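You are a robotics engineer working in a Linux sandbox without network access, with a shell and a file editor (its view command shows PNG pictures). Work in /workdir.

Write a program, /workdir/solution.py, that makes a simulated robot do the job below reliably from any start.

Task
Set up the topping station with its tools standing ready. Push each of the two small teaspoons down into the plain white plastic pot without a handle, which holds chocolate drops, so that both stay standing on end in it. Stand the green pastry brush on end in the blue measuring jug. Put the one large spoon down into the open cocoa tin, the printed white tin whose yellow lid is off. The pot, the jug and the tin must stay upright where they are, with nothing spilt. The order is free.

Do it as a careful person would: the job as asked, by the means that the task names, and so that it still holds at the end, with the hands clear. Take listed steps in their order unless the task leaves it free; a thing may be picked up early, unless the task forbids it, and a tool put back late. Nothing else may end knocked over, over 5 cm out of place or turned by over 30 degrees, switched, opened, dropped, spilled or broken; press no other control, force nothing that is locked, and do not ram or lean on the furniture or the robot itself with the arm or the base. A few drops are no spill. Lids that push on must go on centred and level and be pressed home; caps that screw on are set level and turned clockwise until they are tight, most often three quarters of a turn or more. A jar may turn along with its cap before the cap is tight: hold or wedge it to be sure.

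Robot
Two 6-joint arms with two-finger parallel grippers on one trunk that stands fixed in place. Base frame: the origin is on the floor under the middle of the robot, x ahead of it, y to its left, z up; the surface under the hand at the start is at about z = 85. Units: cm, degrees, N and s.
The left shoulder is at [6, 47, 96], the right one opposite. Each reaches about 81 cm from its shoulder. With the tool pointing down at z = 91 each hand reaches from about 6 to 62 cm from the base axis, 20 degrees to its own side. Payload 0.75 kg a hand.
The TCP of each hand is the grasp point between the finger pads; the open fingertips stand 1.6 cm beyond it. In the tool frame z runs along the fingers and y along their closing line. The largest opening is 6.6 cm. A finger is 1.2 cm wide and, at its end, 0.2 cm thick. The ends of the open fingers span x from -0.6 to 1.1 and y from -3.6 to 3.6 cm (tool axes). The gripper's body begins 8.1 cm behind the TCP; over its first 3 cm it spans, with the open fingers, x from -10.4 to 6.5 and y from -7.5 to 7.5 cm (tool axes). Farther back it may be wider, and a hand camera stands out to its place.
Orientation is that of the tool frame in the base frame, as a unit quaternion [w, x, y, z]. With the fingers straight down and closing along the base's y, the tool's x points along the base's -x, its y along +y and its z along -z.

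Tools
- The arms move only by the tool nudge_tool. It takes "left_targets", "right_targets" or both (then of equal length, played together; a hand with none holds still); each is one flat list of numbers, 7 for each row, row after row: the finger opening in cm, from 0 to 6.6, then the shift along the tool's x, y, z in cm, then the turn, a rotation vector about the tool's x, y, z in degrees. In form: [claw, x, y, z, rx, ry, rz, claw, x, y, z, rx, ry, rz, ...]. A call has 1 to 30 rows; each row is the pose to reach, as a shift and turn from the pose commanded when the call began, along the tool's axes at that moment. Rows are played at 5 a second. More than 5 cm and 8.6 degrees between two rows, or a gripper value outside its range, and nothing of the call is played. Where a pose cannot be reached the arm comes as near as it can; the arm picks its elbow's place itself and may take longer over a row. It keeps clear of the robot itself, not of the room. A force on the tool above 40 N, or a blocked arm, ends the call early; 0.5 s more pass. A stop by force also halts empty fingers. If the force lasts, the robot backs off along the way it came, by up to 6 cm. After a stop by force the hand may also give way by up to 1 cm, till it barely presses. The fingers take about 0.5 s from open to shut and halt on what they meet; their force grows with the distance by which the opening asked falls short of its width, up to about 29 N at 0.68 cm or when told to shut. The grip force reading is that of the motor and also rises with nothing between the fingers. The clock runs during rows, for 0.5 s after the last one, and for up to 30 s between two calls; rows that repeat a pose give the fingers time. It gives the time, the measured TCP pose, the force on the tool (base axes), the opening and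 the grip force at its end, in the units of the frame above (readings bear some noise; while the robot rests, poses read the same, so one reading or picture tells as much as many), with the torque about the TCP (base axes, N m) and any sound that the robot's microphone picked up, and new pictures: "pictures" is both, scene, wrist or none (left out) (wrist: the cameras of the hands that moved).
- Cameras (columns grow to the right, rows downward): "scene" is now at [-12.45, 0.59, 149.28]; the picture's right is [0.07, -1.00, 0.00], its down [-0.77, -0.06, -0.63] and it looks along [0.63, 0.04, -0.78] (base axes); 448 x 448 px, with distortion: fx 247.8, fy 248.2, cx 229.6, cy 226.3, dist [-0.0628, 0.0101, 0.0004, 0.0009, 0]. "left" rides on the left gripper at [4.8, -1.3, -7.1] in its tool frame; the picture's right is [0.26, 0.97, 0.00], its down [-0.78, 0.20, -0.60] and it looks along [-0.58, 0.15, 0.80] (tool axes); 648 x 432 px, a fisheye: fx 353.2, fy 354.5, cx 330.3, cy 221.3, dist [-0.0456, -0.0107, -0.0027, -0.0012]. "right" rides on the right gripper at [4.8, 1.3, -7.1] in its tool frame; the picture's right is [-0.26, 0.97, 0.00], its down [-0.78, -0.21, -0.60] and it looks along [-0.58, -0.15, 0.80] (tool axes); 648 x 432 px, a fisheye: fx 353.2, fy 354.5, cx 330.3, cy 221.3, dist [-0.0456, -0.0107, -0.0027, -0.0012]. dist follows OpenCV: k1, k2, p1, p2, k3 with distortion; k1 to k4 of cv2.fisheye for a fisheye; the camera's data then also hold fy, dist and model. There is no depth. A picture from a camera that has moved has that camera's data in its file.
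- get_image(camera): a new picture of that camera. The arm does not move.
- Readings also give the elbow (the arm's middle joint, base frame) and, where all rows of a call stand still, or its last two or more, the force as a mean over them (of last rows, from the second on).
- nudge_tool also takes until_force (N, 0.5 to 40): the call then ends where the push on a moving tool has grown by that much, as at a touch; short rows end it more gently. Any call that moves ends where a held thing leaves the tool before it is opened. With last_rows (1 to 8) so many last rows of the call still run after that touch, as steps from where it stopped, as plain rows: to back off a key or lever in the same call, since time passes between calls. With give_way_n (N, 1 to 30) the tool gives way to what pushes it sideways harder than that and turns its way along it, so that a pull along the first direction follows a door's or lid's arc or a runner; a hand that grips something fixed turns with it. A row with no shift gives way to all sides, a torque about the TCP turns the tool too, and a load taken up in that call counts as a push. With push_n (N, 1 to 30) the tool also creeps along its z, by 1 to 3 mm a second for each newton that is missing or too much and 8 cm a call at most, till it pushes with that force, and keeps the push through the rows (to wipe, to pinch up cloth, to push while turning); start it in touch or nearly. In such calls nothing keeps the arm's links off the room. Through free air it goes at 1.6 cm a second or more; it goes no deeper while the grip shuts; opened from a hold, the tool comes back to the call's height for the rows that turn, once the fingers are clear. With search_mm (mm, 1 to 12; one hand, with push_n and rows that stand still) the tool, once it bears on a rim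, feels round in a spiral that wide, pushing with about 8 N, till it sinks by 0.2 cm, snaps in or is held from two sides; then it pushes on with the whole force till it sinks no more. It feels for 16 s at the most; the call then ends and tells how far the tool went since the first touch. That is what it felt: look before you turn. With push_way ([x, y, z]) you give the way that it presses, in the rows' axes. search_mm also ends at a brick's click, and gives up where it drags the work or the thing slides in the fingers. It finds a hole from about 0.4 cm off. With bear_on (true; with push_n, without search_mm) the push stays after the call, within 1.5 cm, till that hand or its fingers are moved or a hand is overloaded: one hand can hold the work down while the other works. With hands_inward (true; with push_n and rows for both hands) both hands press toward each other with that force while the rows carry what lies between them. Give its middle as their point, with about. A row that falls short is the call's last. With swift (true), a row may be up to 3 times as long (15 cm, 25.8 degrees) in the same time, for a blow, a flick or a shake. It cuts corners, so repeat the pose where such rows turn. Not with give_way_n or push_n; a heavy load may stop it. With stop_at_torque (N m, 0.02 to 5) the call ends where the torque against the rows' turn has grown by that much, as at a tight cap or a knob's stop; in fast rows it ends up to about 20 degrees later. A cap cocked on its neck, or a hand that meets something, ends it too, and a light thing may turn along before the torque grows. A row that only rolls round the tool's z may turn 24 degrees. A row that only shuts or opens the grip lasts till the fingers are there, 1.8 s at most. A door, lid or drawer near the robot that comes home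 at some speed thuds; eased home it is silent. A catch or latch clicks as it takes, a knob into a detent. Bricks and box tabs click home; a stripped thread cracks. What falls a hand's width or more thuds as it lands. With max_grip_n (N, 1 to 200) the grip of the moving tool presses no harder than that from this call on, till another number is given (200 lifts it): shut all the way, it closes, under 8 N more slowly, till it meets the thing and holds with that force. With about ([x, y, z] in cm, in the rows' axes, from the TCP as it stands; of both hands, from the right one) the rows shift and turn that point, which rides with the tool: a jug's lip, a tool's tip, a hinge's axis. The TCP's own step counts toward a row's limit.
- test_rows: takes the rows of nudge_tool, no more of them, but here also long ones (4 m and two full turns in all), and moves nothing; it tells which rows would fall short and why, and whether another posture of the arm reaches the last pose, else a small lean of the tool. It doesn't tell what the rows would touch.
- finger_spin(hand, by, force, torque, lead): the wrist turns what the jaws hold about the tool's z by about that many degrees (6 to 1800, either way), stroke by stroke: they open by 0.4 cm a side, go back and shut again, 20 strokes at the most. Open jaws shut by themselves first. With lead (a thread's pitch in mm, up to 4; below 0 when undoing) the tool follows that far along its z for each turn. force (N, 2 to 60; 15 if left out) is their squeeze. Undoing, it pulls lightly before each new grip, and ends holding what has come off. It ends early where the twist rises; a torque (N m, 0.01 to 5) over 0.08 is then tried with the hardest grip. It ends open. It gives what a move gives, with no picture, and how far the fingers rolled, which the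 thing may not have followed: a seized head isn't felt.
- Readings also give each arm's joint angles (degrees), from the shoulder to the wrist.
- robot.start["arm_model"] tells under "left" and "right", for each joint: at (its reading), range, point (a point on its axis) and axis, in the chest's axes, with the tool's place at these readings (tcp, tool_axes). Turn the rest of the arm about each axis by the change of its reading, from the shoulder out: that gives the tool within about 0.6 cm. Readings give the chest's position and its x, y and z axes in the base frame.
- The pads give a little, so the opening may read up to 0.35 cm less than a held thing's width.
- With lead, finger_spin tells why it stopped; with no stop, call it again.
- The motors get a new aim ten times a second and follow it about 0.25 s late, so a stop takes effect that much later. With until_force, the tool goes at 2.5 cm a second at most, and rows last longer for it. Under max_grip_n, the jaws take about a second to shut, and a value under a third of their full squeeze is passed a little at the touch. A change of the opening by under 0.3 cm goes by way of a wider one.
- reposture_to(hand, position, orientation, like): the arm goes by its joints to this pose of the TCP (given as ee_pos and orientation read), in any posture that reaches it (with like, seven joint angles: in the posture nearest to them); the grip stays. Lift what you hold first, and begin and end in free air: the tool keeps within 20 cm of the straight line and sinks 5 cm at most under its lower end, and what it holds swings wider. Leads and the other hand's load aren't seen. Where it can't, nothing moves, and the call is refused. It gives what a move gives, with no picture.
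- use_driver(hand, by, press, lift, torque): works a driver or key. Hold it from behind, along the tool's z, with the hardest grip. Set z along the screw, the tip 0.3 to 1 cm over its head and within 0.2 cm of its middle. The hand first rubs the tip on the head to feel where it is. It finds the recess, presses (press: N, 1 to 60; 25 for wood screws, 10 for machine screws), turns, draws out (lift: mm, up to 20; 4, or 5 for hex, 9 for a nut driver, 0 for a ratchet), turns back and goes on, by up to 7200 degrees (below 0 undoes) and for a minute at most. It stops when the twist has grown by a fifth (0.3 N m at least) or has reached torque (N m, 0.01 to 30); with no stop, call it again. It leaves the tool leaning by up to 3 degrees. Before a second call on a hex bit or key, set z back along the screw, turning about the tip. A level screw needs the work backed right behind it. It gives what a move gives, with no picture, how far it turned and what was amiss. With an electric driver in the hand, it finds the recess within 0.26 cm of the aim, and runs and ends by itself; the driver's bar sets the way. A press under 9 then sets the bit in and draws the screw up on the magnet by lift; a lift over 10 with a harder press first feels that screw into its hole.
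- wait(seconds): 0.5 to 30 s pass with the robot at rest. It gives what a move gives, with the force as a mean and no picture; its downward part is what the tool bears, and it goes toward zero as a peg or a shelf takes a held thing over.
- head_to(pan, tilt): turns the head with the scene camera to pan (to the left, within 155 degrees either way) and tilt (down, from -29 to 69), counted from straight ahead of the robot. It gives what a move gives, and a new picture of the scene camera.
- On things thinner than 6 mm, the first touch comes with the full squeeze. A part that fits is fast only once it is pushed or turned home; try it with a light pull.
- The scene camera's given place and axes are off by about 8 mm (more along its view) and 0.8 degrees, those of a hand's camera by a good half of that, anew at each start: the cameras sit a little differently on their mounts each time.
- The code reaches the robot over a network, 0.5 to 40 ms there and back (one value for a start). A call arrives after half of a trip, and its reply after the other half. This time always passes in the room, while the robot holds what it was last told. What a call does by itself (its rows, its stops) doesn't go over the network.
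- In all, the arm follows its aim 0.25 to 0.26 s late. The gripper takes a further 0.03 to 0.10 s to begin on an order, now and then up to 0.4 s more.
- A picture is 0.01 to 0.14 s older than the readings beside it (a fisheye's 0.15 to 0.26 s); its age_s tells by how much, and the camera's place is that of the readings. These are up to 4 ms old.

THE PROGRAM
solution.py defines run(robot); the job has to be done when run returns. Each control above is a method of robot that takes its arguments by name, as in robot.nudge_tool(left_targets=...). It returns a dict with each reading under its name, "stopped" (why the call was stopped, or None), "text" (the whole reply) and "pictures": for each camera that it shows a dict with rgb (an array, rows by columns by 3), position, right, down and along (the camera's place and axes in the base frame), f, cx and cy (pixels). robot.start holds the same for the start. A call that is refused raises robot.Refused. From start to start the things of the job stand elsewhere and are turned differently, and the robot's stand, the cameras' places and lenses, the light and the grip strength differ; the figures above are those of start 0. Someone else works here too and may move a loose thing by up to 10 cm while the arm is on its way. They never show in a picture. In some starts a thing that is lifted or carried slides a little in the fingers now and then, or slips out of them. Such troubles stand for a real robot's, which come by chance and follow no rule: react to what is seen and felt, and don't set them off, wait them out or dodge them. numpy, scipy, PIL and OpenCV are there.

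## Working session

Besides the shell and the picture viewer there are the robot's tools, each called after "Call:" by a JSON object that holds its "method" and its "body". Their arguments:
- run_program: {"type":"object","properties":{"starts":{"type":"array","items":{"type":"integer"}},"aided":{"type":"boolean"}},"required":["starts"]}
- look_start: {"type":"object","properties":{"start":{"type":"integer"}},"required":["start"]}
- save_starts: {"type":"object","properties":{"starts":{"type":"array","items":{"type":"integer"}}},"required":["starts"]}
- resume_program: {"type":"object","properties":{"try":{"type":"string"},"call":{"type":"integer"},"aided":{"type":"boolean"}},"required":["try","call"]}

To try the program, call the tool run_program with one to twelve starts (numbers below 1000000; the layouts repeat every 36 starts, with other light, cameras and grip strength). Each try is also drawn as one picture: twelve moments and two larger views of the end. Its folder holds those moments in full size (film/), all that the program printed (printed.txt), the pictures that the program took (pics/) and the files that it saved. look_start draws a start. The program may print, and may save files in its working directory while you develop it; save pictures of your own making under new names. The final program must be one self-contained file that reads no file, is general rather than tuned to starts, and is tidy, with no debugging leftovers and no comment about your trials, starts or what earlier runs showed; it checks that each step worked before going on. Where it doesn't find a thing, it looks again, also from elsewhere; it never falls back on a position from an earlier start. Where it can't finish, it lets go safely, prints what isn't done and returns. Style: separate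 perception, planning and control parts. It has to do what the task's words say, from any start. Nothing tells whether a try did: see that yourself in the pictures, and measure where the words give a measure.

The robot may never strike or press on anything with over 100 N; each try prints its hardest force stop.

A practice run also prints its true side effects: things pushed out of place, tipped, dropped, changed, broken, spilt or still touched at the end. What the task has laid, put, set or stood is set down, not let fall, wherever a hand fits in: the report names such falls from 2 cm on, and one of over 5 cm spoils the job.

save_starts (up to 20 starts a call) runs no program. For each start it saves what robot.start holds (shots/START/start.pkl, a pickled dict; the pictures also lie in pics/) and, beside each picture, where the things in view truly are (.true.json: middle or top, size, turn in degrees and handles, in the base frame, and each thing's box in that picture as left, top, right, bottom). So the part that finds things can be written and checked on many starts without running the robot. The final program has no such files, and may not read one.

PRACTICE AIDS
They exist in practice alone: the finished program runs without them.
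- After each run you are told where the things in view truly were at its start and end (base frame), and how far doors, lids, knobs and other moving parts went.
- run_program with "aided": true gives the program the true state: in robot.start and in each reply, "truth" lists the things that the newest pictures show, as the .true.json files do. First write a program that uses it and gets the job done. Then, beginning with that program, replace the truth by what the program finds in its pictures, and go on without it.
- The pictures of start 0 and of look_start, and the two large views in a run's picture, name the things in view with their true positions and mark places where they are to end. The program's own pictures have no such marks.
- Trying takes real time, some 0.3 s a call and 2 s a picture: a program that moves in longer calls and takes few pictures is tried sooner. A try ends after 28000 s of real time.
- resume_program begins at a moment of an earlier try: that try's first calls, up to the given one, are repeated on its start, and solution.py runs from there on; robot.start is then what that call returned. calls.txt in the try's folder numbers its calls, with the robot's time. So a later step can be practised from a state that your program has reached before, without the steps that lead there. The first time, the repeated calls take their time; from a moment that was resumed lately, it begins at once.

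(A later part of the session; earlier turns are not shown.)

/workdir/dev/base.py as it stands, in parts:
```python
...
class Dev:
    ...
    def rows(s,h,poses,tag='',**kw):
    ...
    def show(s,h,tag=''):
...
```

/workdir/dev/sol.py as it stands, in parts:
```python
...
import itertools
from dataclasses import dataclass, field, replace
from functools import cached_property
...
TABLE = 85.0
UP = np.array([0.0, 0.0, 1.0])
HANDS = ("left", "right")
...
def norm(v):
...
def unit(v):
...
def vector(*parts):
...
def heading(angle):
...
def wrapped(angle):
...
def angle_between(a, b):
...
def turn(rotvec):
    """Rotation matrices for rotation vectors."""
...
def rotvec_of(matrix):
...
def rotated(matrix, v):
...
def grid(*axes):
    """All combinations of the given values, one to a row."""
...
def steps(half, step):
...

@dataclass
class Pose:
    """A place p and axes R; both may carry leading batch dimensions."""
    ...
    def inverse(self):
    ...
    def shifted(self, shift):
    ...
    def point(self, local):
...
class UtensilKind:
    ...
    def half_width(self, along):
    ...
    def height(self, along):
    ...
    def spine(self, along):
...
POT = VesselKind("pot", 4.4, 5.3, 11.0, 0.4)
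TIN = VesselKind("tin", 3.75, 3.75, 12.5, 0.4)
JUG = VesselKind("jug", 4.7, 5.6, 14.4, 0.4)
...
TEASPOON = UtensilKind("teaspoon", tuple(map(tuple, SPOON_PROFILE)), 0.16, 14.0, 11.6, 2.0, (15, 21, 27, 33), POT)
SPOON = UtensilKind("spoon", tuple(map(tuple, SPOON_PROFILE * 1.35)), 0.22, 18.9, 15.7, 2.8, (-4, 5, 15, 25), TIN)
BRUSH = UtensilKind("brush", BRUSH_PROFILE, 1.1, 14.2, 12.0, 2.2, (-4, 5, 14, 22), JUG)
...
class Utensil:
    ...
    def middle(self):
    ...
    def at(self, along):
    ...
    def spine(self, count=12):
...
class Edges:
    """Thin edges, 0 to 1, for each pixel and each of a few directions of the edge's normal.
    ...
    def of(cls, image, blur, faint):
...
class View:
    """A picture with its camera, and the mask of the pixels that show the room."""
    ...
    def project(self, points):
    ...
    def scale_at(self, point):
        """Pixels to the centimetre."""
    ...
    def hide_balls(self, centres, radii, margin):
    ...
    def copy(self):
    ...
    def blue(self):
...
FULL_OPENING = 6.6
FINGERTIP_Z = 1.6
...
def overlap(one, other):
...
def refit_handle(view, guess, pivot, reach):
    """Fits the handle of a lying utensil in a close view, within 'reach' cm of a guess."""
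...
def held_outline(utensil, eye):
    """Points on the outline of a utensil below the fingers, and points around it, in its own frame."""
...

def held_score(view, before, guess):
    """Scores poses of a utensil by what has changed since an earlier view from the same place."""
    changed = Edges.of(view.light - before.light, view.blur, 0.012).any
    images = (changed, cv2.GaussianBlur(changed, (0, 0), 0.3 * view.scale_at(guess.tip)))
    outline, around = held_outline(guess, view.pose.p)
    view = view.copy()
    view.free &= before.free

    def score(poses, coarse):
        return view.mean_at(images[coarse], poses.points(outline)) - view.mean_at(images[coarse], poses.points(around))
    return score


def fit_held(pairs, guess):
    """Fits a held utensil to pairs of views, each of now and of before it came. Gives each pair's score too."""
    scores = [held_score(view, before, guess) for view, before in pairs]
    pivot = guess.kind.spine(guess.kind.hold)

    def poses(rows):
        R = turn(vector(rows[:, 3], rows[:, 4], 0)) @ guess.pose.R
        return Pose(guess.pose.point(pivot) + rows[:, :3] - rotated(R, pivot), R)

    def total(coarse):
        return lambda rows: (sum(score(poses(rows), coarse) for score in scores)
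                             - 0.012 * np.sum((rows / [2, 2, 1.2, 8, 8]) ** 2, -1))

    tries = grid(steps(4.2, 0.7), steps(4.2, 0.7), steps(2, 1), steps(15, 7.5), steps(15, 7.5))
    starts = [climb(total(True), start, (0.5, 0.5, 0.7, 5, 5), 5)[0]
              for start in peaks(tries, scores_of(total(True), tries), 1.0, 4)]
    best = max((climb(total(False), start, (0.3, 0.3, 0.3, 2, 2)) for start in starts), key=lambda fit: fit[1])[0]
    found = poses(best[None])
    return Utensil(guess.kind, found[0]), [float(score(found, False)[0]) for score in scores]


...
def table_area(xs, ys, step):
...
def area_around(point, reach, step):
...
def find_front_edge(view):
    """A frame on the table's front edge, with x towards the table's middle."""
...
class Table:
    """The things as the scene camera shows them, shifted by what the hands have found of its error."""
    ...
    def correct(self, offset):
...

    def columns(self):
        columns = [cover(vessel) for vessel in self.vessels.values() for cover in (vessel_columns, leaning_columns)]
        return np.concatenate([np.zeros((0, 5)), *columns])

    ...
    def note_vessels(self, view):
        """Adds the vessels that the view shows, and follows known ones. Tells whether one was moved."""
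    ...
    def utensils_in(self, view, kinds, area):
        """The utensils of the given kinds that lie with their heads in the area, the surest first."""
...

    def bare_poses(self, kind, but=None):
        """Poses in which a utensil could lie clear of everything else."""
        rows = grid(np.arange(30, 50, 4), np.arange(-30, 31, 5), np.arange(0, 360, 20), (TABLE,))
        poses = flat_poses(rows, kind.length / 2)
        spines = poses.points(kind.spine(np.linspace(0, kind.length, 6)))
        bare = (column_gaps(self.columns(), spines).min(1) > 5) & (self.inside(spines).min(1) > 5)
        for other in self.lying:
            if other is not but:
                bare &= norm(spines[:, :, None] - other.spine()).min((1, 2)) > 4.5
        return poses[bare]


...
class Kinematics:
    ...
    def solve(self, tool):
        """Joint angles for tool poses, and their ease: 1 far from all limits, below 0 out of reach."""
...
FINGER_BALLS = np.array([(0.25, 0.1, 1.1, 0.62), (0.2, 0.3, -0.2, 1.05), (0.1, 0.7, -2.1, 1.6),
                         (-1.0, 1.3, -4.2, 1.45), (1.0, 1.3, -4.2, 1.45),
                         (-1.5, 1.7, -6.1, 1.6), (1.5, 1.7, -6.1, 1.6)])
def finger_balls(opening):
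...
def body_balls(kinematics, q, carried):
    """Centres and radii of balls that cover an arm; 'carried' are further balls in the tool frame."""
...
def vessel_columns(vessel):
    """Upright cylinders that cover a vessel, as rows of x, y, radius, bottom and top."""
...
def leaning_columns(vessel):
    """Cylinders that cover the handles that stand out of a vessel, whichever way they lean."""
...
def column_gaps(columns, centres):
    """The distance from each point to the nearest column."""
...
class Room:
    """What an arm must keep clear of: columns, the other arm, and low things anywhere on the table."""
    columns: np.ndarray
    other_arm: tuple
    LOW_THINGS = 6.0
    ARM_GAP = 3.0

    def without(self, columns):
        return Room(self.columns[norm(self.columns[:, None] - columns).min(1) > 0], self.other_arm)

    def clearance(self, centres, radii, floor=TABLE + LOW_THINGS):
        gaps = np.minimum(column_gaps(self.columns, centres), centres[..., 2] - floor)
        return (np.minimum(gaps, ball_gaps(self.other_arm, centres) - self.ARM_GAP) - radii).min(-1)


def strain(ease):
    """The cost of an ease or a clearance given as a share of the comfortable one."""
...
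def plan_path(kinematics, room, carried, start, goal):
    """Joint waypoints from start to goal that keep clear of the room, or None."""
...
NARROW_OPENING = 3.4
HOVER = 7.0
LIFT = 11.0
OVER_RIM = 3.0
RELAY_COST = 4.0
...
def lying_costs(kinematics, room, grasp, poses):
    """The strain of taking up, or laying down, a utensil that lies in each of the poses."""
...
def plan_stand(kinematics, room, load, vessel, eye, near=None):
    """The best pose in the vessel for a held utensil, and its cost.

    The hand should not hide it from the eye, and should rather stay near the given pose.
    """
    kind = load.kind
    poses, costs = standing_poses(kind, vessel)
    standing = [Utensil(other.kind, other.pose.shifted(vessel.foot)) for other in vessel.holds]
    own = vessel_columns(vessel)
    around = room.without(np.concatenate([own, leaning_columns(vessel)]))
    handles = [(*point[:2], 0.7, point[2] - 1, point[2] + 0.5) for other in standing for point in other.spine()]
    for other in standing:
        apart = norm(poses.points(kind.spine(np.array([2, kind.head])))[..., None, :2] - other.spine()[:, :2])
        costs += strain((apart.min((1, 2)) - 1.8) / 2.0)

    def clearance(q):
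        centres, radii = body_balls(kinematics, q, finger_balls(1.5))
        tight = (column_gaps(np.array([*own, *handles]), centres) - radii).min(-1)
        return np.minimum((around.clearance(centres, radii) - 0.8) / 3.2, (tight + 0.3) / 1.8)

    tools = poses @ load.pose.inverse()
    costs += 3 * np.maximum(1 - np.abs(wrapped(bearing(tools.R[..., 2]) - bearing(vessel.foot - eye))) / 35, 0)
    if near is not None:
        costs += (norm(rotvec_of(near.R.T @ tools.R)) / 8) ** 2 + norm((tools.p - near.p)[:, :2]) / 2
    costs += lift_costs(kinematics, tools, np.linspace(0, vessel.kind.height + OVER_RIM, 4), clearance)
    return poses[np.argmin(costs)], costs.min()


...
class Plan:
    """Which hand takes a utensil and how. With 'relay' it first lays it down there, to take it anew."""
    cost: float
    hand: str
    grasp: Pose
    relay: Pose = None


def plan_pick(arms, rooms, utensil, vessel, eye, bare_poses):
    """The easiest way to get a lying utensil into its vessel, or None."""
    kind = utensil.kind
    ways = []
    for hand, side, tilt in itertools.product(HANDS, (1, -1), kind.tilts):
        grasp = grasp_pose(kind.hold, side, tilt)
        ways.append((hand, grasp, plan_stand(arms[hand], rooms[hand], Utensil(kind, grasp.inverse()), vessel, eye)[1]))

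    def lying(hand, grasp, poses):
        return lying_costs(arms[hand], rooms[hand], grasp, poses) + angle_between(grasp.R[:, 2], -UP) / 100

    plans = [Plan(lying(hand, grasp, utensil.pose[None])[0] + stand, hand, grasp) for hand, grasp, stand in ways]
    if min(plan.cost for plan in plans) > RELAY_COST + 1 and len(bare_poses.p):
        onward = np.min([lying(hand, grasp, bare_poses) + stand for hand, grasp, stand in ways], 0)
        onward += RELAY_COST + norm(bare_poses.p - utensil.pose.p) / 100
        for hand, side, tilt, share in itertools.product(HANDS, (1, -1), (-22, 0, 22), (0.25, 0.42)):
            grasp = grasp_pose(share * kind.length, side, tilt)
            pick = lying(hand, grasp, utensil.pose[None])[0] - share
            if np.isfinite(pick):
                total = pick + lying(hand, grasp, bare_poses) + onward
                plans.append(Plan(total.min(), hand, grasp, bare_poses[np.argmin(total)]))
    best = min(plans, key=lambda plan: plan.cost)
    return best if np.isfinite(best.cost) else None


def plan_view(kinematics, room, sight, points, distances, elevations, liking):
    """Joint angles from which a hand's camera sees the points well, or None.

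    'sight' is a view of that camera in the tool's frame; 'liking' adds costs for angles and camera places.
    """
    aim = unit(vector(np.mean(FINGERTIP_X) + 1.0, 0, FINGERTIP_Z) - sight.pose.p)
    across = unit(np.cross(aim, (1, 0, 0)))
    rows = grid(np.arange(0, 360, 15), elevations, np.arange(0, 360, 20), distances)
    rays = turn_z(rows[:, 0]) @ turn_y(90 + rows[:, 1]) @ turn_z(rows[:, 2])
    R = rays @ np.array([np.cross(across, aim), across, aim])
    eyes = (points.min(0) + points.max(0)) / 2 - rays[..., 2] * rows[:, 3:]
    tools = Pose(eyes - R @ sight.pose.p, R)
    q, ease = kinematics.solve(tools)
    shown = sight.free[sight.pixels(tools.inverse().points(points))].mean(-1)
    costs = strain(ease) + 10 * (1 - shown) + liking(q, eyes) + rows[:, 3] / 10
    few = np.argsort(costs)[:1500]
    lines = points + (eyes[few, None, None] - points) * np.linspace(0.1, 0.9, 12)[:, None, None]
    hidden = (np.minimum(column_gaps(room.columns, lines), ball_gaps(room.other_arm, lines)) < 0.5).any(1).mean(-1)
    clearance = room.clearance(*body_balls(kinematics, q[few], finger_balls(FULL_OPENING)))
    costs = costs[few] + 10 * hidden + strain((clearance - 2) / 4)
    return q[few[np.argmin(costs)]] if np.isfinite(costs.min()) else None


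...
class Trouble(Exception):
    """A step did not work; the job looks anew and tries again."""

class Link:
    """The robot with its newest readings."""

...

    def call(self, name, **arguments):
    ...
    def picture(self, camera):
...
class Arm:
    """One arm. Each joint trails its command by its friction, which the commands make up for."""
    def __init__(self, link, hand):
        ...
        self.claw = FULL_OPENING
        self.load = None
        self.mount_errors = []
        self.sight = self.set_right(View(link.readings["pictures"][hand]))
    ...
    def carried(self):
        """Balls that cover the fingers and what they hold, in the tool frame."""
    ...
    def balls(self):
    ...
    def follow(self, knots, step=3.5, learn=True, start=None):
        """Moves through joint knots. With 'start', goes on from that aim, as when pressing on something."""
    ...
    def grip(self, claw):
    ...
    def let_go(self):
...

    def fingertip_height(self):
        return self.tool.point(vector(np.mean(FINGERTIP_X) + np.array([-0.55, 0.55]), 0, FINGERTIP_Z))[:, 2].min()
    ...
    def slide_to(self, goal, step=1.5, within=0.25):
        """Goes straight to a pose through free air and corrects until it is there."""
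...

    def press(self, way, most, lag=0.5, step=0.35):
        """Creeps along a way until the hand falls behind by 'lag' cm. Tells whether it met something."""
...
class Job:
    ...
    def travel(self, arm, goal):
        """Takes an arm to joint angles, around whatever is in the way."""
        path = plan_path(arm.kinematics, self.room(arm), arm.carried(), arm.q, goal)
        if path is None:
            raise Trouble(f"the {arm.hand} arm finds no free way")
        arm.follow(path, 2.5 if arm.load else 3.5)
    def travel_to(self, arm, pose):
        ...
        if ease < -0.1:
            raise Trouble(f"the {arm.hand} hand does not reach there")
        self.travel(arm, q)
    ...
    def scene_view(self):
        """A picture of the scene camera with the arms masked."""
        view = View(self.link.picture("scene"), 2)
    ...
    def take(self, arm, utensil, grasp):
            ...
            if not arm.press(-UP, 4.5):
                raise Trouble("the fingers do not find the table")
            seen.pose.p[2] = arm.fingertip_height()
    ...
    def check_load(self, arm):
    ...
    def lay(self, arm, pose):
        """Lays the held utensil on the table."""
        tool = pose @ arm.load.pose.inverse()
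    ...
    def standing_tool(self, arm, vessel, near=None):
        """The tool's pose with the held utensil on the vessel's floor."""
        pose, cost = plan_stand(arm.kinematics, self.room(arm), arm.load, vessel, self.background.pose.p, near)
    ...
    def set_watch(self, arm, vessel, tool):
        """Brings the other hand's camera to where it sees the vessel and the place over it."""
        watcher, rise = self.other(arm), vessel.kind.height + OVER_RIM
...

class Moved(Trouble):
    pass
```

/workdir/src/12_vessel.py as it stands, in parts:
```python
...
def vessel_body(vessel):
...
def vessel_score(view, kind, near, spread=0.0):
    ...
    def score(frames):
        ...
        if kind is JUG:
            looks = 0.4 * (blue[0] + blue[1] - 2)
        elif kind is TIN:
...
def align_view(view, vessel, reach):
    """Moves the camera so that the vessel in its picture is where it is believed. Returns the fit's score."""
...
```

```bash
cd /workdir; python - <<'EOF'
p='/workdir/src/12_vessel.py'; s=open(p).read()
s=s.replace("looks = 0.4 * (blue[0] + blue[1] - 2)","looks = 0.6 * np.minimum(blue[:2] - 0.7, 0).sum(0)")
open(p,'w').write(s)
p='/workdir/src/13_held.py'; s=open(p).read()
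s=s.replace('''def held_score(view, before, guess):
    """Scores poses of a utensil by what has changed since an earlier view from the same place."""
    changed = Edges.of(view.light - before.light, view.blur, 0.012).any
    images = (changed, cv2.GaussianBlur(changed, (0, 0), 0.3 * view.scale_at(guess.tip)))
    outline, around = held_outline(guess, view.pose.p)
''','''def change_score(view, before, guess, outline, around):
    """Scores poses of a utensil by what has changed since an earlier view from the same place."""
    changed = Edges.of(view.light - before.light, view.blur, 0.012).any
    images = (changed, cv2.GaussianBlur(changed, (0, 0), 0.3 * view.scale_at(guess.tip)))
''')
s=s.replace("scores = [held_score(view, before, guess) for view, before in pairs]","scores = [change_score(view, before, guess, *held_outline(guess, view.pose.p)) for view, before in pairs]")
s+='''

def fit_standing(view, before, vessel, guess):
    """Finds the handle of a utensil that was let go in a vessel, wherever it has come to lean."""
    kind = guess.kind
    sideways = unit(np.cross(guess.pose.inverse().point(view.pose.p), (1, 0, 0)))
    along = np.linspace(0.4, kind.length - vessel.kind.height + 1.5, 8)
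    outline, around = (np.concatenate([kind.spine(along) + way * np.outer(0.6 * kind.half_width(along) + gap, sideways)
                                       for way in (1, -1)]) for gap in (0, 1.2))
    score = change_score(view, before, guess, outline, around)

    def poses(rows):
        tops = vessel.mouth + vector(rows[:, 0], rows[:, 1], 0)
        axis = np.cross(guess.pose.R[:, 0], unit(guess.tip - tops))
        R = turn(unit(axis) * angle_between(guess.pose.R[:, 0], guess.tip - tops)[:, None]) @ guess.pose.R
        return Pose(guess.tip - rotated(R, kind.spine(kind.length)), R)

    tries = grid(*[steps(vessel.kind.rim_radius + 0.5, 0.25)] * 2)
    scores = score(poses(tries), False) - 0.02 * angle_between(poses(tries).R[:, :, 0], guess.pose.R[:, 0]) / 5
    return Utensil(kind, poses(tries)[np.argmax(scores)], float(scores.max()))
'''
open(p,'w').write(s)

p='/workdir/src/21_plan.py'; s=open(p).read()
s=s.replace("HOVER = 7.0","HOVER = 5.5")
s=s.replace("def plan_pick(arms, rooms, utensil, vessel, eye, bare_poses):\n    \"\"\"The easiest way to get a lying utensil into its vessel, or None.\"\"\"","def plan_pick(arms, rooms, utensil, vessel, eye, bare_poses, failed):\n    \"\"\"The easiest way to get a lying utensil into its vessel, or None. It shuns plans like the failed ones.\"\"\"")
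s=s.replace("    best = min(plans, key=lambda plan: plan.cost)\n","    best = min(plans, key=lambda plan: plan.cost + sum(3 * plan.likeness(other) for other in failed))\n")
s=s.replace("    if min(plan.cost for plan in plans) > RELAY_COST + 1 and len","    if (failed or min(plan.cost for plan in plans) > RELAY_COST + 1) and len")
s=s.replace("""    relay: Pose = None

""","""    relay: Pose = None

    def likeness(self, other):
        return (self.hand == other.hand) / (1 + norm(rotvec_of(self.grasp.R.T @ other.grasp.R)) / 20)

""")
open(p,'w').write(s)

p='/workdir/src/30_control.py'; s=open(p).read()
s=s.replace('''class Link:''','''class Moved(Trouble):
    """A vessel no longer stands where the step was planned for."""


class Link:''')
s=s.replace("""        self.load = None
        self.mount_errors""","""        self.load = None        # the held utensil, in the tool frame
        self.grasp = None       # how it was taken from the table
        self.mount_errors""")
s=s.replace('''    def fingertip_height''','''    def check_load(self):
        if self.opening < 0.04:
            name, self.load = self.load.kind.name, None
            raise Trouble(f"the {name} is not in the hand")

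    def fingertip_height''')
s=s.replace('''    def press(self''','''    def rise(self, height):
        """Goes straight up by that height, or by as much of it as the arm reaches."""
        heights = np.linspace(0, height, 12)
        reached = np.minimum.accumulate(self.kinematics.solve(self.tool.shifted(np.outer(heights, UP)))[1]) > -0.15
        if reached[1]:
            self.slide_to(self.tool.shifted(UP * heights[reached][-1]), within=1.0)

    def press(self''')
open(p,'w').write(s)
EOF
cat > src/40_job.py <<'EOF'


# ======================================================================================
# Control: the two arms at the table
# ======================================================================================

PARKED = np.array([0, -45, 105, 0, 110, 0.0])
HEAD_TILT = 44


class Station:
    """The robot at the table: moves the arms past the things and keeps track of these."""

    def __init__(self, robot):
        self.link = Link(robot)
        self.arms = {hand: Arm(self.link, hand) for hand in HANDS}
        self.table = Table()
        self.scene = None       # the scene camera's view with both arms parked

    def other(self, arm):
        return next(other for other in self.arms.values() if other is not arm)

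    def room(self, arm):
        return Room(self.table.columns(), self.other(arm).balls())

    def travel(self, arm, goal):
        """Takes an arm to joint angles, around whatever is in the way."""
        path = plan_path(arm.kinematics, self.room(arm), arm.carried(), arm.q, goal)
        if path is None:
            raise Trouble(f"the {arm.hand} arm finds no free way")
        arm.follow(path, 2.5 if arm.load else 3.5)

    def travel_to(self, arm, pose):
        q, ease = arm.kinematics.solve(pose)
        if ease < -0.1:
            raise Trouble(f"the {arm.hand} hand does not reach there")
        self.travel(arm, q)

    def park(self, arm):
        if np.abs(arm.q - PARKED).max() > 8:
            self.travel(arm, PARKED)
        if arm.claw < FULL_OPENING:
            arm.grip(FULL_OPENING)

    def park_both(self):
        first, second = sorted(self.arms.values(), key=lambda arm: -arm.tool.p[2])
        try:
            self.park(first)
        finally:
            self.park(second)
        self.park(first)

    def scene_view(self):
        """A picture of the scene camera with the arms masked."""
        view = View(self.link.picture("scene"), 2)
        view.pose = view.pose.shifted(self.table.shift)
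        for arm in self.arms.values():
            view.hide_balls(*body_balls(arm.kinematics, arm.q, finger_balls(arm.opening)), 1.5)
        return view

    def view_of(self, arm, points, distances, elevations, liking, room=None):
        """Takes a hand's camera to where it sees the points, and gives its view."""
        q = plan_view(arm.kinematics, room or self.room(arm), arm.sight, points, distances, elevations, liking)
        if q is None:
            raise Trouble(f"the {arm.hand} hand finds no place to look from")
        self.travel(arm, q)
        view = arm.view()
        view.hide_balls(*self.other(arm).balls(), 1.0)
        return view

    def survey(self, kinds):
        """Parks the arms and finds the vessels and the lying utensils with the scene camera."""
        self.park_both()
        self.scene = self.scene_view()
        if self.table.edge is None:
            self.table.edge = find_front_edge(self.scene)
        self.table.note_vessels(self.scene)
        self.table.lying = self.table.utensils_in(self.scene, kinds, table_area((15, 84), (-62, 62), 0.5))

    def other_views(self):
        """Views from elsewhere: with the head turned, then with the hands over the table."""
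        for pan in (25, -25, 0):
            self.link.call("head_to", pan=pan, tilt=HEAD_TILT)
            yield self.scene_view()
        for x, y in itertools.product((36, 58), (10, -12, 32, -36)):
            arm = self.arms["left" if y > 0 else "right"]
            self.park(self.other(arm))
            yield self.view_of(arm, area_around((x, y), 9, 9), (34, 42), (45, 60, 75), lambda q, eyes: 0)

    def search(self, kind, futile):
        """Looks from elsewhere until a utensil of that kind and its vessel are found."""
        views = self.other_views()
        for view in views:
            if kind.vessel not in self.table.vessels:
                self.table.note_vessels(view)
            for one in self.table.utensils_in(view, [kind], table_area((15, 84), (-62, 62), 0.5)):
                if not any(overlap(one, known) and known.kind is one.kind for known in self.table.lying):
                    self.table.lying.append(one)
            if kind.vessel in self.table.vessels and self.table.candidate(kind, futile):
                break
        self.link.call("head_to", pan=0, tilt=HEAD_TILT)
        self.park_both()


# ======================================================================================
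# Control: taking utensils up and laying them down
# ======================================================================================

def inspect(station, arm, utensil, grasp):
    """What a hand's camera finds at and around the place of a lying utensil, the surest first."""
    over = arm.kinematics.solve((utensil.pose @ grasp).shifted(UP * HOVER))[0]
    view = station.view_of(arm, utensil.spine(), (27, 33), (55, 70, 85),
                           lambda q, eyes: norm((q - over) * [2, 1, 1, 0.7, 1, 0.5]) / 25)
    found = station.table.utensils_in(view, [utensil.kind], area_around(utensil.middle, 16, 0.4))
    return [one for one in found if one.score > 0.25]


def find_handle(arm, utensil, hold, reach):
    seen = refit_handle(arm.view(), utensil, hold, reach)
    if seen.score < 0.2:
        raise Trouble(f"the {utensil.kind.name} is no longer under the hand")
    return seen


def take(station, arm, utensil, grasp):
    """Sets the fingertips on the table on both sides of a handle, grips it and lifts it."""
    kind, hold = utensil.kind, grasp.point((0, 0, FINGERTIP_Z))[0]
    station.travel_to(arm, (utensil.pose @ grasp).shifted(UP * HOVER))
    utensil = find_handle(arm, utensil, hold, 3.6)
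    arm.slide_to((utensil.pose @ grasp).shifted(UP * (HOVER - 1.5)))
    arm.grip(NARROW_OPENING)
    for _ in range(4):
        arm.slide_to((utensil.pose @ grasp).shifted(UP * 1.6))
        if not arm.press(-UP, 4.5):
            raise Trouble("the fingers do not find the table")
        touched = utensil.pose.shifted(UP * np.clip(arm.fingertip_height() - utensil.pose.p[2], -2, 0.8))
        utensil = find_handle(arm, Utensil(kind, touched), hold, 1.8)
        miss = (utensil.pose.inverse() @ arm.tool).p - grasp.p
        if abs(miss[0]) < 0.2 * hold and abs(miss[1]) < 0.7 and miss[2] < 0.2:
            break
        arm.rise(1.6)
    else:
        raise Trouble(f"the fingers do not get around the {kind.name}")
    arm.grip(0)
    arm.grasp = grasp.shifted([miss[0], 0, 0])
    arm.load = Utensil(kind, arm.grasp.inverse())
    arm.check_load()
    arm.rise(LIFT)
    arm.check_load()
    if arm.opening < kind.half_width(hold) + kind.thickness / 2 and kind is not BRUSH:
        centre, R = kind.spine(hold), turn((90, 0, 0))
        arm.load.pose = arm.load.pose @ Pose(centre - R @ centre, R)


def lay(station, arm, pose):
    """Lays the held utensil on the table."""
    tool = pose @ arm.grasp
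    station.travel_to(arm, tool.shifted(UP * HOVER))
    arm.slide_to(tool.shifted(UP * 2.0))
    arm.press(-UP, 4.5)
    arm.let_go()
    arm.rise(LIFT)


def put_back(station, arm):
    """Lays the held utensil on the nearest bare place."""
    poses = station.table.bare_poses(arm.load.kind)
    costs = lying_costs(arm.kinematics, station.room(arm), arm.grasp, poses) + norm(poses.p - arm.tool.p) / 30
    if not np.isfinite(costs).any():
        raise Trouble(f"there is no place to lay the {arm.load.kind.name}")
    lay(station, arm, poses[np.argmin(costs)])


# ======================================================================================
# Control: standing a utensil in its vessel
# ======================================================================================

class Insertion:
    """One hand stands its utensil in the vessel; the other hand's camera and the scene camera watch."""

    def __init__(self, station, arm):
        self.station, self.arm, self.watcher = station, arm, station.other(arm)
        self.kind = arm.load.kind
        self.vessel = station.table.vessels[self.kind.vessel]
        self.over = UP * (self.vessel.kind.height + OVER_RIM)
        self.before = None

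    def carry_out(self):
        arm = self.arm
        tool = self.standing_tool()
        self.set_watch(tool)
        self.station.travel_to(arm, tool.shifted(self.over))
        for _ in range(5):
            arm.check_load()
            self.measure()
            tool = self.standing_tool(arm.tool)
            miss = norm(arm.tool.point(arm.load.tip) - tool.point(arm.load.tip) - self.over)
            arm.slide_to(tool.shifted(self.over))
            if miss < 0.9:
                return self.lower(tool)
        raise Trouble(f"the {self.kind.name} does not get over the {self.vessel.kind.name}")

    def standing_tool(self, near=None):
        """The tool's pose with the held utensil on the vessel's floor."""
        arm, station = self.arm, self.station
        room = Room(station.table.columns(self.vessel), self.watcher.balls())
        pose, cost = plan_stand(arm.kinematics, room, arm.load, self.vessel, station.scene.pose.p, near)
        if not np.isfinite(cost):
            raise Trouble(f"the {self.kind.name} cannot be stood up as it is held")
        return pose @ arm.load.pose.inverse()

    def set_watch(self, tool):
        """Brings the other hand's camera to where it sees the vessel and the place over it."""
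        arm, station = self.arm, self.station
        coming = Utensil(self.kind, (tool @ arm.load.pose).shifted(self.over))
        arrived = arm.kinematics.solve(tool.shifted(self.over))[0]
        centres, radii = body_balls(arm.kinematics, np.linspace(arm.q, arrived, 3), finger_balls(1.0))
        room = Room(station.table.columns(self.vessel), (np.concatenate(centres), np.tile(radii, 3)), self.vessel)
        scene_ray = coming.tip - station.scene.pose.p

        def liking(q, eyes):
            crossing = 90 - np.abs(90 - angle_between(coming.tip - eyes, scene_ray))
            return 2 * strain((crossing - 15) / 50)

        points = np.concatenate([vessel_body(self.vessel)[1::4], [self.vessel.foot] * 3, coming.spine()[3:]])
        self.before = station.view_of(self.watcher, points, (34, 42, 50, 60), (15, 27, 39, 51), liking, room)

    def watch_view(self):
        view = self.watcher.view()
        if align_view(view, self.vessel, 7) < 0.25:
            raise Trouble(f"the {self.vessel.kind.name} is not seen from the side")
        return view

    def measure(self):
        """Measures the held utensil against the vessel, and corrects the grip and the vessel's place by it."""
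        arm, table = self.arm, self.station.table
        scene = self.station.scene_view()
        if table.note_vessels(scene):
            raise Moved("a vessel was moved")
        scene.pose = scene.pose.shifted(self.vessel.foot - table.vessels[self.vessel.kind].foot)
        guess = Utensil(self.kind, arm.tool @ arm.load.pose)
        seen, scores = fit_held([(self.watch_view(), self.before), (scene, self.station.scene)], guess)
        if scores[0] < 0.25:
            raise Trouble(f"the {self.kind.name} is not seen in the hand")
        offset = seen.at(self.kind.hold) - guess.at(self.kind.hold)
        arm.load = Utensil(self.kind, arm.tool.inverse() @ seen.pose.shifted(-offset))
        self.vessel = replace(self.vessel, foot=self.vessel.foot - offset)

    def lower(self, tool):
        """Takes the utensil down to the vessel's floor and lets go. Tells whether it is then seen standing."""
        arm = self.arm
        if arm.press(-UP, OVER_RIM + 2, lag=0.9, step=1.0):
            raise Trouble(f"the {self.kind.name} has met the rim")
        arm.slide_to(tool.shifted(UP * 2.0), step=0.8)
        arm.press(-UP, 4.0, lag=0.7)
        if arm.tool.p[2] > tool.p[2] + 2:
            raise Trouble(f"the {self.kind.name} does not go down")
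        placed = Utensil(self.kind, arm.tool @ arm.load.pose)
        arm.let_go()
        known = self.station.table.vessels[self.vessel.kind]
        known.holds += (replace(placed, pose=placed.pose.shifted(-self.vessel.foot)),)
        arm.rise(LIFT)
        view = self.watch_view()
        view.hide_balls(*arm.balls(), 1.0)
        return fit_standing(view, self.before, self.vessel, placed).score > 0.2


# ======================================================================================
# The job
# ======================================================================================

class Job:
    ROUNDS = 22

    def __init__(self, robot):
        self.station = Station(robot)
        self.table = self.station.table
        self.todo = [TEASPOON, TEASPOON, SPOON, BRUSH]
        self.failed = {kind: [] for kind in self.todo}      # the plans that did not work
        self.setbacks = dict.fromkeys(self.todo, 0)
        self.futile = []                                    # places where a hand's camera found nothing
        self.unsure = []

    def carry_out(self):
        station = self.station
        station.link.call("head_to", pan=0, tilt=HEAD_TILT)
        for _ in range(self.ROUNDS):
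            if not self.todo:
                break
            kind = min(self.todo, key=lambda kind: self.setbacks[kind] // 2)
            try:
                station.survey((TEASPOON, SPOON, BRUSH))
                self.advance(kind)
            except Trouble as trouble:
                print(f"{kind.name}: {trouble}")
                self.setbacks[kind] += 1
                self.clear_hands()
        self.finish()

    def plan(self, utensil):
        station, kind = self.station, utensil.kind
        plan = plan_pick({hand: arm.kinematics for hand, arm in station.arms.items()},
                         {hand: Room(self.table.columns(), body_balls(station.other(arm).kinematics, PARKED, FINGER_BALLS))
                          for hand, arm in station.arms.items()},
                         utensil, self.table.vessels[kind.vessel], station.scene.pose.p,
                         self.table.bare_poses(kind, utensil), self.failed[kind])
        if plan is None:
            raise Trouble("no hand gets at it")
        return plan

    def locate(self, kind):
        """A utensil of that kind, seen by the camera of the hand that is to take it, and the plan for it."""
        station, table = self.station, self.table
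        if kind.vessel not in table.vessels or not table.candidate(kind, self.futile):
            station.search(kind, self.futile)
        utensil = table.candidate(kind, self.futile)
        if kind.vessel not in table.vessels or not utensil:
            self.futile = []
            raise Trouble("it or its vessel is not found")
        for _ in range(3):
            plan = self.plan(utensil)
            arm = station.arms[plan.hand]
            station.park(station.other(arm))
            found = [one for one in inspect(station, arm, utensil, plan.grasp) if one.kind is kind]
            if not found:
                self.futile.append(utensil)
                raise Trouble("it is not where it seemed to be")
            seen = min(found, key=lambda one: norm(one.middle - utensil.middle))
            if norm(seen.middle - utensil.middle) < 5 and abs(wrapped(seen.yaw - utensil.yaw)) < 10:
                table.lying.remove(utensil)
                table.correct(seen.middle - utensil.middle)
                return seen, plan
            table.lying = [seen] + [one for one in table.lying if one is not utensil and not overlap(one, seen)]
            utensil = seen
        raise Trouble("it does not lie still")

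    def advance(self, kind):
        """Gets one utensil into its vessel, or to a place from where that can be done."""
        utensil, plan = self.locate(kind)
        arm = self.station.arms[plan.hand]
        self.failed[kind].append(plan)
        take(self.station, arm, utensil, plan.grasp)
        if plan.relay:
            lay(self.station, arm, plan.relay)
            self.failed[kind] = []
            return
        for _ in range(3):
            try:
                if not Insertion(self.station, arm).carry_out():
                    self.unsure.append(kind)
                self.todo.remove(kind)
                self.failed[kind] = []
                return
            except Moved:
                arm.rise(4)
        raise Trouble("the vessels do not stand still")

    def clear_hands(self):
        """Lifts the hands away from the things, and lays down what they hold."""
        for arm in sorted(self.station.arms.values(), key=lambda arm: arm.load is not None):
            try:
                if arm.load:
                    arm.check_load()
                    arm.rise(max(TABLE + 19 - arm.tool.point(arm.load.tip)[2], 1))
                    put_back(self.station, arm)
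                else:
                    arm.rise(max(TABLE + 19 - arm.tool.p[2], 1))
                    self.station.park(arm)
            except Trouble as trouble:
                print(f"clearing the {arm.hand} hand: {trouble}")

    def finish(self):
        try:
            self.station.park_both()
        except Trouble as trouble:
            print(f"parking the arms: {trouble}")
        for kind in self.todo:
            print(f"Not done: a {kind.name} is not in the {kind.vessel.name}.")
        for kind in self.unsure:
            print(f"Not confirmed: a {kind.name} was let go in the {kind.vessel.name}, but not seen standing.")
        if not self.todo and not self.unsure:
            print("The topping station is set up.")


def run(robot):
    Job(robot).carry_out()
EOF
python - <<'EOF'
p='/workdir/src/14_table.py'; s=open(p).read()
s=s.replace('''    def columns(self):
        columns = [cover(vessel) for vessel in self.vessels.values() for cover in (vessel_columns, leaning_columns)]
''','''    def columns(self, measured=None):
        """Cylinders that cover the vessels; one of these may have been measured better."""
        vessels = {**self.vessels, **({measured.kind: measured} if measured else {})}
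        columns = [cover(vessel) for vessel in vessels.values() for cover in (vessel_columns, leaning_columns)]
''')
s=s.replace('''    def bare_poses''','''    def candidate(self, kind, futile):
        """The likeliest lying utensil of a kind; a spoon of the other size may be one, too."""
        fresh = [one for one in self.lying if not any(other.kind is one.kind and overlap(one, other) for other in futile)]
        return max((one for one in fresh if one.kind is kind), key=lambda one: one.score, default=None)

    def bare_poses''').replace("a kind; a spoon of the other size may be one, too.","a kind that was not looked for in vain.")
open(p,'w').write(s)
p='/workdir/src/20_arm.py'; s=open(p).read()
s=s.replace("""    other_arm: tuple
""","""    other_arm: tuple
    watched: Vessel = None      # does not count as hiding itself
""")
s=s.replace("""    def without(self, columns):
        return Room(self.columns[norm(self.columns[:, None] - columns).min(1) > 0], self.other_arm)
""","""    def without(self, vessel):
        own = np.concatenate([vessel_columns(vessel), leaning_columns(vessel)])
        return Room(self.columns[norm(self.columns[:, None] - own).min(1) > 0], self.other_arm)
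""")
open(p,'w').write(s)
p='/workdir/src/21_plan.py'; s=open(p).read()
s=s.replace("room.without(np.concatenate([own, leaning_columns(vessel)]))","room.without(vessel)")
s=s.replace("    hidden = (np.minimum(column_gaps(room.columns, lines)","    screens = room.without(room.watched).columns if room.watched else room.columns\n    hidden = (np.minimum(column_gaps(screens, lines)")
open(p,'w').write(s)
p='/workdir/src/00_head.py'; s=open(p).read()
s=s.replace("@dataclass\nclass Pose","@dataclass(eq=False)\nclass Pose").replace("@dataclass\nclass Vessel:","@dataclass(eq=False)\nclass Vessel:").replace("@dataclass\nclass Utensil:","@dataclass(eq=False)\nclass Utensil:").replace("dataclass, field, replace","dataclass, replace")
open(p,'w').write(s)
EOF
cat > dev/logger.py <<'EOF'


import pickle as _pk, traceback as _tb, time as _time
np.set_printoptions(precision=1,suppress=True,linewidth=200)
def freeze(x):
    if isinstance(x,View): return ('@View',{k:freeze(v) for k,v in x.__dict__.items() if k in('pose','focal','centre','dist','fisheye','blur')},cv2.imencode('.png',x.free)[1],x.src,x.zoom)
    if isinstance(x,(VesselKind,UtensilKind)): return ('@Kind',x.name)
    if isinstance(x,(Pose,Vessel,Utensil,Table,Plan,Room)): return ('@Obj',type(x).__name__,{k:freeze(v) for k,v in x.__dict__.items()})
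    if isinstance(x,dict): return ('@Dict',[(freeze(k),freeze(v)) for k,v in x.items()])
    if isinstance(x,(list,tuple)): return type(x)(freeze(v) for v in x)
    if isinstance(x,np.ndarray): return x.copy()
    if isinstance(x,(int,float,str,bool,type(None),np.generic)): return x
    return None
_vinit=View.__init__
def _vi(s,picture,zoom=1): _vinit(s,picture,zoom); s.src=picture; s.zoom=zoom
View.__init__=_vi
class Logged:
    def __init__(s,robot): s.robot=robot; s.start=robot.start; s.Refused=robot.Refused; s.log=[('start',{},robot.start)]; s.notes=[]; s.lines=[]; s.truth=None
    def __getattr__(s,n):
        def f(**k):
            r=getattr(s.robot,n)(**k); s.log.append((n,k,{a:b for a,b in r.items()})); s.truth=r.get('truth',s.truth) if r.get('pictures') else s.truth; return r
        return f
    def save(s): _pk.dump(dict(log=s.log,notes=s.notes),open('log.pkl','wb')); open('trace.txt','w').write('\n'.join(s.lines)+'\n')
_run=run
def run(robot):
    R=Logged(robot)
    def say(t): R.lines.append(f'[{len(R.log)-1}] {t}')
    def spy(owner,name,show,keep=True):
        f=getattr(owner,name) if owner else globals()[name]
        def g(*a,**k):
            pre=freeze(a) if keep else None; r=f(*a,**k)
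            if keep: R.notes.append((name,len(R.log)-1,pre,freeze(r),R.truth))
            t=show(r,*a,**k)
            if t: say(t)
            return r
        setattr(owner,name,g) if owner else globals().__setitem__(name,g)
    def tr(names): return ' '.join(f"{t['name'][:9]}{t['centre']}t{t['tilt']}" for t in R.truth or () if t['name'] in names and t['centre'][2]>87)
    def rel(kind):
        T=R.truth or (); v=[t for t in T if t['name'].endswith(kind.vessel.name)]; u=[t for t in T if t['name'].split()[-1]==kind.name and t['centre'][2]>88]
        if not(v and u): return None,None
        u=max(u,key=lambda t:t['centre'][2]); foot=np.array([*v[0]['centre'][:2],85])-(1.5*heading(v[0]['yaw']) if kind is BRUSH else 0)
        return np.array(u['centre'])-foot,u['tilt']
    spy(None,'refit_handle',lambda r,v,g,p,reach: f"   handle {r.score:.2f} {r.at(p)-g.at(p)} {wrapped(r.yaw-g.yaw):.0f} z{g.pose.p[2]:.1f}")
    spy(None,'align_view',lambda r,v,ves,reach: f"   align {r:.2f}")
    spy(None,'fit_held',lambda r,pairs,g: f"   held {r[1][0]:.2f} {r[1][1]:.2f} off {r[0].at(2)-g.at(2)} rot {rotvec_of(r[0].pose.R@g.pose.R.T)[:2]}")
    def meas(r,s):
        t,tilt=rel(s.kind); u=Utensil(s.kind,s.arm.tool@s.arm.load.pose); m=u.pose.point([s.kind.length/2,0,0.5*s.kind.height(s.kind.head)+0.1])-s.vessel.foot
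        return f"   belief {m} tilt {90-angle_between(u.pose.R[:,0],-UP):.0f}"+(f" ERR {m-t} true tilt {tilt}" if t is not None else '')
    spy(Insertion,'measure',meas,False)
    spy(None,'fit_standing',lambda r,v,b,ves,g: f"   standing {r.score:.2f} tilt {90-angle_between(r.pose.R[:,0],-UP):.0f} placed {g.middle-ves.foot} true {rel(g.kind)}")
    spy(Table,'utensils_in',lambda r,s,v,k,a: ('   wrist ' if v.fisheye else ' scene ')+' '.join(f'{u.kind.name[0]}{u.score:.2f}({u.middle[0]:.0f},{u.middle[1]:.0f},{u.yaw:.0f})' for u in r[:6]))
    spy(Table,'note_vessels',lambda r,s,v: (' MOVED ' if r else ' vessels ')+' '.join(f'{k.name}{x.score:.2f}{x.foot[:2]}' for k,x in s.vessels.items()) if r or len(R.log)<8 else None)
    spy(Job,'plan',lambda p,s,u: f" plan {u.kind.name} {p.hand} side {np.sign(p.grasp.R[0,0]):.0f} tilt {np.degrees(np.arcsin(p.grasp.R[0,2])):.0f} cost {p.cost:.1f} {'RELAY' if p.relay else ''}",False)
    spy(None,'plan_stand',lambda r,*a: f"   stand cost {r[1]:.1f}" if len(a)>5 and a[5] is None else None,False)
    spy(None,'take',lambda r,st,arm,u,g: f"  taken {arm.opening} hold {arm.grasp.point((0,0,1.6))[0]:.1f}",False)
    _ti=Trouble.__init__
    def ti(s,*a): _ti(s,*a); say('TROUBLE '+str(a))
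    Trouble.__init__=ti
    try: _run(R)
    except Exception: print(_tb.format_exc()[-900:])
    finally: R.save()
EOF
cat >> dev/tools.py <<'EOF'
import sol as _sol, glob
def thaw(x):
    if isinstance(x,tuple) and x and isinstance(x[0],str) and x[0][:1]=='@':
        if x[0]=='@Kind': return {k.name:k for k in (POT,TIN,JUG,TEASPOON,SPOON,BRUSH)}[x[1]]
        if x[0]=='@Dict': return {thaw(k):thaw(v) for k,v in x[1]}
        if x[0]=='@View':
            v=View(x[3],x[4]); v.__dict__.update({k:thaw(a) for k,a in x[1].items()}); v.free=cv2.imdecode(x[2],0); return v
        o=object.__new__(getattr(_sol,x[1])); o.__dict__.update({k:thaw(v) for k,v in x[2].items()}); return o
    if isinstance(x,(list,tuple)): return type(x)(thaw(v) for v in x)
    return x
def notes(run,name=None,at=None):
    for d in sorted(glob.glob(f'/workdir/runs/{run}')):
        try: L=pickle.load(open(d+'/log.pkl','rb'))
        except FileNotFoundError: continue
        for n,i,a,r,t in L['notes']:
            if (name is None or n==name) and (at is None or i in at): yield d.split('/')[-1]+f':{i}',thaw(a),thaw(r),t
def crop(im,view,P,w,h,z=1):
    c=view.project(np.asarray(P)).astype(int); x=int(np.clip(c[0]-w//2,0,im.shape[1]-w)); y=int(np.clip(c[1]-h//2,0,im.shape[0]-h))
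    return cv2.resize(im[y:y+h,x:x+w],None,fx=z,fy=z,interpolation=cv2.INTER_CUBIC)
EOF
dev/build.sh dev/logger.py; python -c "import solution"
```

```text
(no output)
```

Call:
{"method": "run_program", "body": {"starts": [27,35,0,3], "aided": true}}

```text
start 27: the program ran to its end; ended at 2016 s after 1094 calls; force stops 0; side effects: none; picture: runs/010_start27/film.png
truly, at the start (base frame, cm): teaspoon middle [39.5, -1.3, 85.7], turned -9.0 degrees; chocolate drop pot middle [57.9, 4.8, 90.5], turned 179.0 degrees; teaspoon middle [30.7, 13.3, 85.7], turned -11.0 degrees; pastry brush middle [49.0, -8.7, 85.5], turned 0.0 degrees; measuring jug middle [57.2, -28.3, 92.2], turned -12.0 degrees; spoon middle [46.9, 37.5, 85.9], turned 150.0 degrees; cocoa tin middle [64.0, 18.3, 91.3], turned 69.0 degrees; tapered steel bowl middle [57.1, -63.0, 88.0], turned -90.0 degrees
truly, at the end (base frame, cm): teaspoon middle [59.4, 3.5, 91.8], turned 146.0 degrees; chocolate drop pot middle [56.8, 4.6, 90.5], turned -179.0 degrees; pastry brush middle [57.5, -25.0, 95.3], turned -124.0 degrees; measuring jug middle [57.2, -28.3, 92.2], turned -12.0 degrees; spoon middle [41.1, 15.2, 86.0], turned -143.0 degrees; cocoa tin middle [64.0, 18.3, 91.3], turned 69.0 degrees
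teaspoon: the vessels do not stand still
teaspoon: the teaspoon is not in the hand
spoon: the spoon does not get over the tin
spoon: the spoon cannot be stood up as it is held
clearing the left hand: the left arm was stopped: stopped in row 5 (left hand): the held thing left the tool; the commanded pose is now the measured one
teaspoon: the teaspoon does not get over the pot
teaspoon: the teaspoon cannot be stood up as it is held
spoon: the spoon cannot be stood up as it is held
spoon: the left arm was stopped: stopped in row 30 (left hand): the held thing left the tool; the commanded pose is now the measured one
clearing the left hand: the spoon is not in the hand
spoon: the spoon does not get over the tin
spoon: the fingers do not get around the spoon
spoon: the spoon cannot be stood up as it is held
spoon: the fingers do not get around the spoon
spoon: the spoon cannot be stood up as it is held
spoon: the spoon does not get over the tin
spoon: the spoon is not seen in the hand
spoon: the spoon cannot be stood up as it is held
spoon: the spoon cannot be stood up as it is held
spoon: the fingers do not get around the spoon
Not done: a spoon is not in the tin.

start 35: the program ran to its end; ended at 1064 s after 461 calls; force stops 2, the hardest at 52 N; side effects: spoon is still touched; picture: runs/010_start35/film.png
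truly, at the start (base frame, cm): teaspoon middle [36.6, 1.4, 85.7], turned 34.0 degrees; chocolate drop pot middle [54.5, 1.5, 90.5], turned 94.0 degrees; teaspoon middle [36.1, 12.0, 85.7], turned 14.0 degrees; pastry brush middle [28.3, -28.3, 85.5], turned -60.0 degrees; measuring jug middle [60.7, -20.1, 92.2], turned 139.0 degrees; spoon middle [32.2, 22.1, 85.9], turned -23.0 degrees; cocoa tin middle [50.5, 23.3, 91.3], turned 166.0 degrees
truly, at the end (base frame, cm): chocolate drop pot middle [54.5, 1.5, 90.5], turned 94.0 degrees; teaspoon middle [56.3, 0.5, 91.6], turned 99.0 degrees; pastry brush middle [60.7, -22.3, 94.3], turned 52.0 degrees; measuring jug middle [60.7, -20.1, 92.2], turned 139.0 degrees; spoon middle [20.3, 50.7, 85.2], turned -47.0 degrees; cocoa tin middle [50.5, 23.3, 91.3], turned 166.0 degrees
teaspoon: the teaspoon cannot be stood up as it is held
spoon: the left arm was stopped: stopped in row 1 (left hand): the force on the tool passed its limit at 51 N (the readings are from after the stop); the commanded pose is now the measured one
clearing the left hand: the left arm was stopped: stopped in row 6 (left hand): the held thing left the tool; the commanded pose is now the measured one
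spoon: the left arm was stopped: stopped in row 1 (left hand): the force on the tool passed its limit at 52 N (the readings are from after the stop); the commanded pose is now the measured one
spoon: no hand gets at it
spoon: it is not where it seemed to be
spoon: no hand gets at it
spoon: no hand gets at it
spoon: no hand gets at it
spoon: no hand gets at it
spoon: no hand gets at it
spoon: it does not lie still
spoon: no hand gets at it
spoon: it is not where it seemed to be
spoon: it is not where it seemed to be
spoon: it is not where it seemed to be
spoon: no hand gets at it
spoon: it is not where it seemed to be
spoon: no hand gets at it
spoon: it is not where it seemed to be
Not done: a spoon is not in the tin.

start 0: the program ran to its end; ended at 1090 s after 488 calls; force stops 1, the hardest at 48 N; side effects: none; picture: runs/010_start0/film.png
truly, at the start (base frame, cm): teaspoon middle [33.9, -4.0, 85.7], turned 9.0 degrees; chocolate drop pot middle [63.0, -5.4, 90.5], turned 132.0 degrees; teaspoon middle [32.2, 5.4, 85.7], turned 17.0 degrees; pastry brush middle [27.7, -19.3, 85.5], turned 82.0 degrees; measuring jug middle [50.7, -26.1, 92.2], turned 5.0 degrees; spoon middle [30.7, 32.0, 85.9], turned -141.0 degrees; cocoa tin middle [47.9, 23.3, 91.3], turned 141.0 degrees; shallow steel basin middle [39.4, -66.7, 87.7], turned -90.0 degrees; tapered steel bowl middle [57.1, -48.0, 88.0], turned -90.0 degrees; pastry brush middle [62.0, 43.7, 85.5], turned -78.0 degrees
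truly, at the end (base frame, cm): teaspoon middle [59.2, -2.8, 92.1], turned 10.0 degrees; chocolate drop pot middle [62.0, -4.8, 90.5], turned 132.0 degrees; teaspoon middle [58.6, -5.9, 92.0], turned -8.0 degrees; pastry brush middle [33.7, -30.6, 86.6], turned 105.0 degrees; measuring jug middle [50.7, -26.1, 92.2], turned 5.0 degrees; spoon middle [26.1, 47.5, 84.9], turned -175.0 degrees; cocoa tin middle [47.9, 23.3, 91.3], turned 141.0 degrees; shallow steel basin middle [39.4, -66.7, 87.7], turned -90.0 degrees
teaspoon: the teaspoon is no longer under the hand
teaspoon: the right arm was stopped: stopped in row 7 (right hand): the held thing left the tool; the commanded pose is now the measured one
clearing the right hand: the teaspoon is not in the hand
spoon: the left arm was stopped: stopped in row 1 (left hand): the force on the tool passed its limit at 48 N (the readings are from after the stop); the commanded pose is now the measured one
spoon: no hand gets at it
brush: the brush does not get over the jug
brush: it is not where it seemed to be
spoon: no hand gets at it
spoon: no hand gets at it
brush: it is not where it seemed to be
brush: it or its vessel is not found
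spoon: no hand gets at it
spoon: no hand gets at it
brush: it is not where it seemed to be
brush: it is not where it seemed to be
spoon: it is not where it seemed to be
spoon: no hand gets at it
brush: it or its vessel is not found
brush: it is not where it seemed to be
spoon: no hand gets at it
spoon: it is not where it seemed to be
Not done: a spoon is not in the tin.
Not done: a brush is not in the jug.

start 3: the program ran to its end; ended at 1333 s after 845 calls; force stops 3, the hardest at 47 N; side effects: none; picture: runs/010_start3/film.png
truly, at the start (base frame, cm): teaspoon middle [45.8, -21.1, 85.7], turned 172.0 degrees; chocolate drop pot middle [71.1, -15.8, 90.5], turned 75.0 degrees; teaspoon middle [31.0, -14.2, 85.7], turned -127.0 degrees; pastry brush middle [33.8, -36.3, 85.5], turned -175.0 degrees; measuring jug middle [61.2, -36.9, 92.2], turned 34.0 degrees; spoon middle [28.4, 14.7, 85.9], turned -58.0 degrees; cocoa tin middle [45.1, -0.1, 91.3], turned -71.0 degrees
truly, at the end (base frame, cm): chocolate drop pot middle [71.2, -15.8, 90.5], turned 76.0 degrees; pastry brush middle [61.5, -37.1, 94.2], turned -156.0 degrees; measuring jug middle [61.2, -36.9, 92.2], turned 34.0 degrees; spoon middle [35.4, 0.3, 85.9], turned 40.0 degrees; cocoa tin middle [45.1, -0.1, 91.3], turned -71.0 degrees
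teaspoon: the fingers do not get around the teaspoon
teaspoon: the right arm was stopped: stopped in row 1 (right hand): the force on the tool passed its limit at 40 N (the readings are from after the stop); the commanded pose is now the measured one
spoon: the left arm was stopped: stopped in row 2 (left hand): the force on the tool passed its limit at 47 N (the readings are from after the stop); the commanded pose is now the measured one
spoon: the left arm was stopped: stopped in row 1 (left hand): the force on the tool passed its limit at 40 N (the readings are from after the stop); the commanded pose is now the measured one
brush: the right hand does not reach there
brush: the brush is not in the hand
spoon: the spoon cannot be stood up as it is held
spoon: the left arm was stopped: stopped in row 5 (left hand): the held thing left the tool; the commanded pose is now the measured one
clearing the left hand: the spoon is not in the hand
brush: the fingers do not get around the brush
brush: the fingers do not get around the brush
spoon: the fingers do not get around the spoon
spoon: the fingers do not get around the spoon
spoon: the fingers do not get around the spoon
spoon: the spoon cannot be stood up as it is held
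spoon: the left arm was stopped: stopped in row 17 (left hand): the held thing left the tool; the commanded pose is now the measured one
clearing the left hand: the spoon is not in the hand
spoon: the spoon is not in the hand
Not done: a spoon is not in the tin.
```

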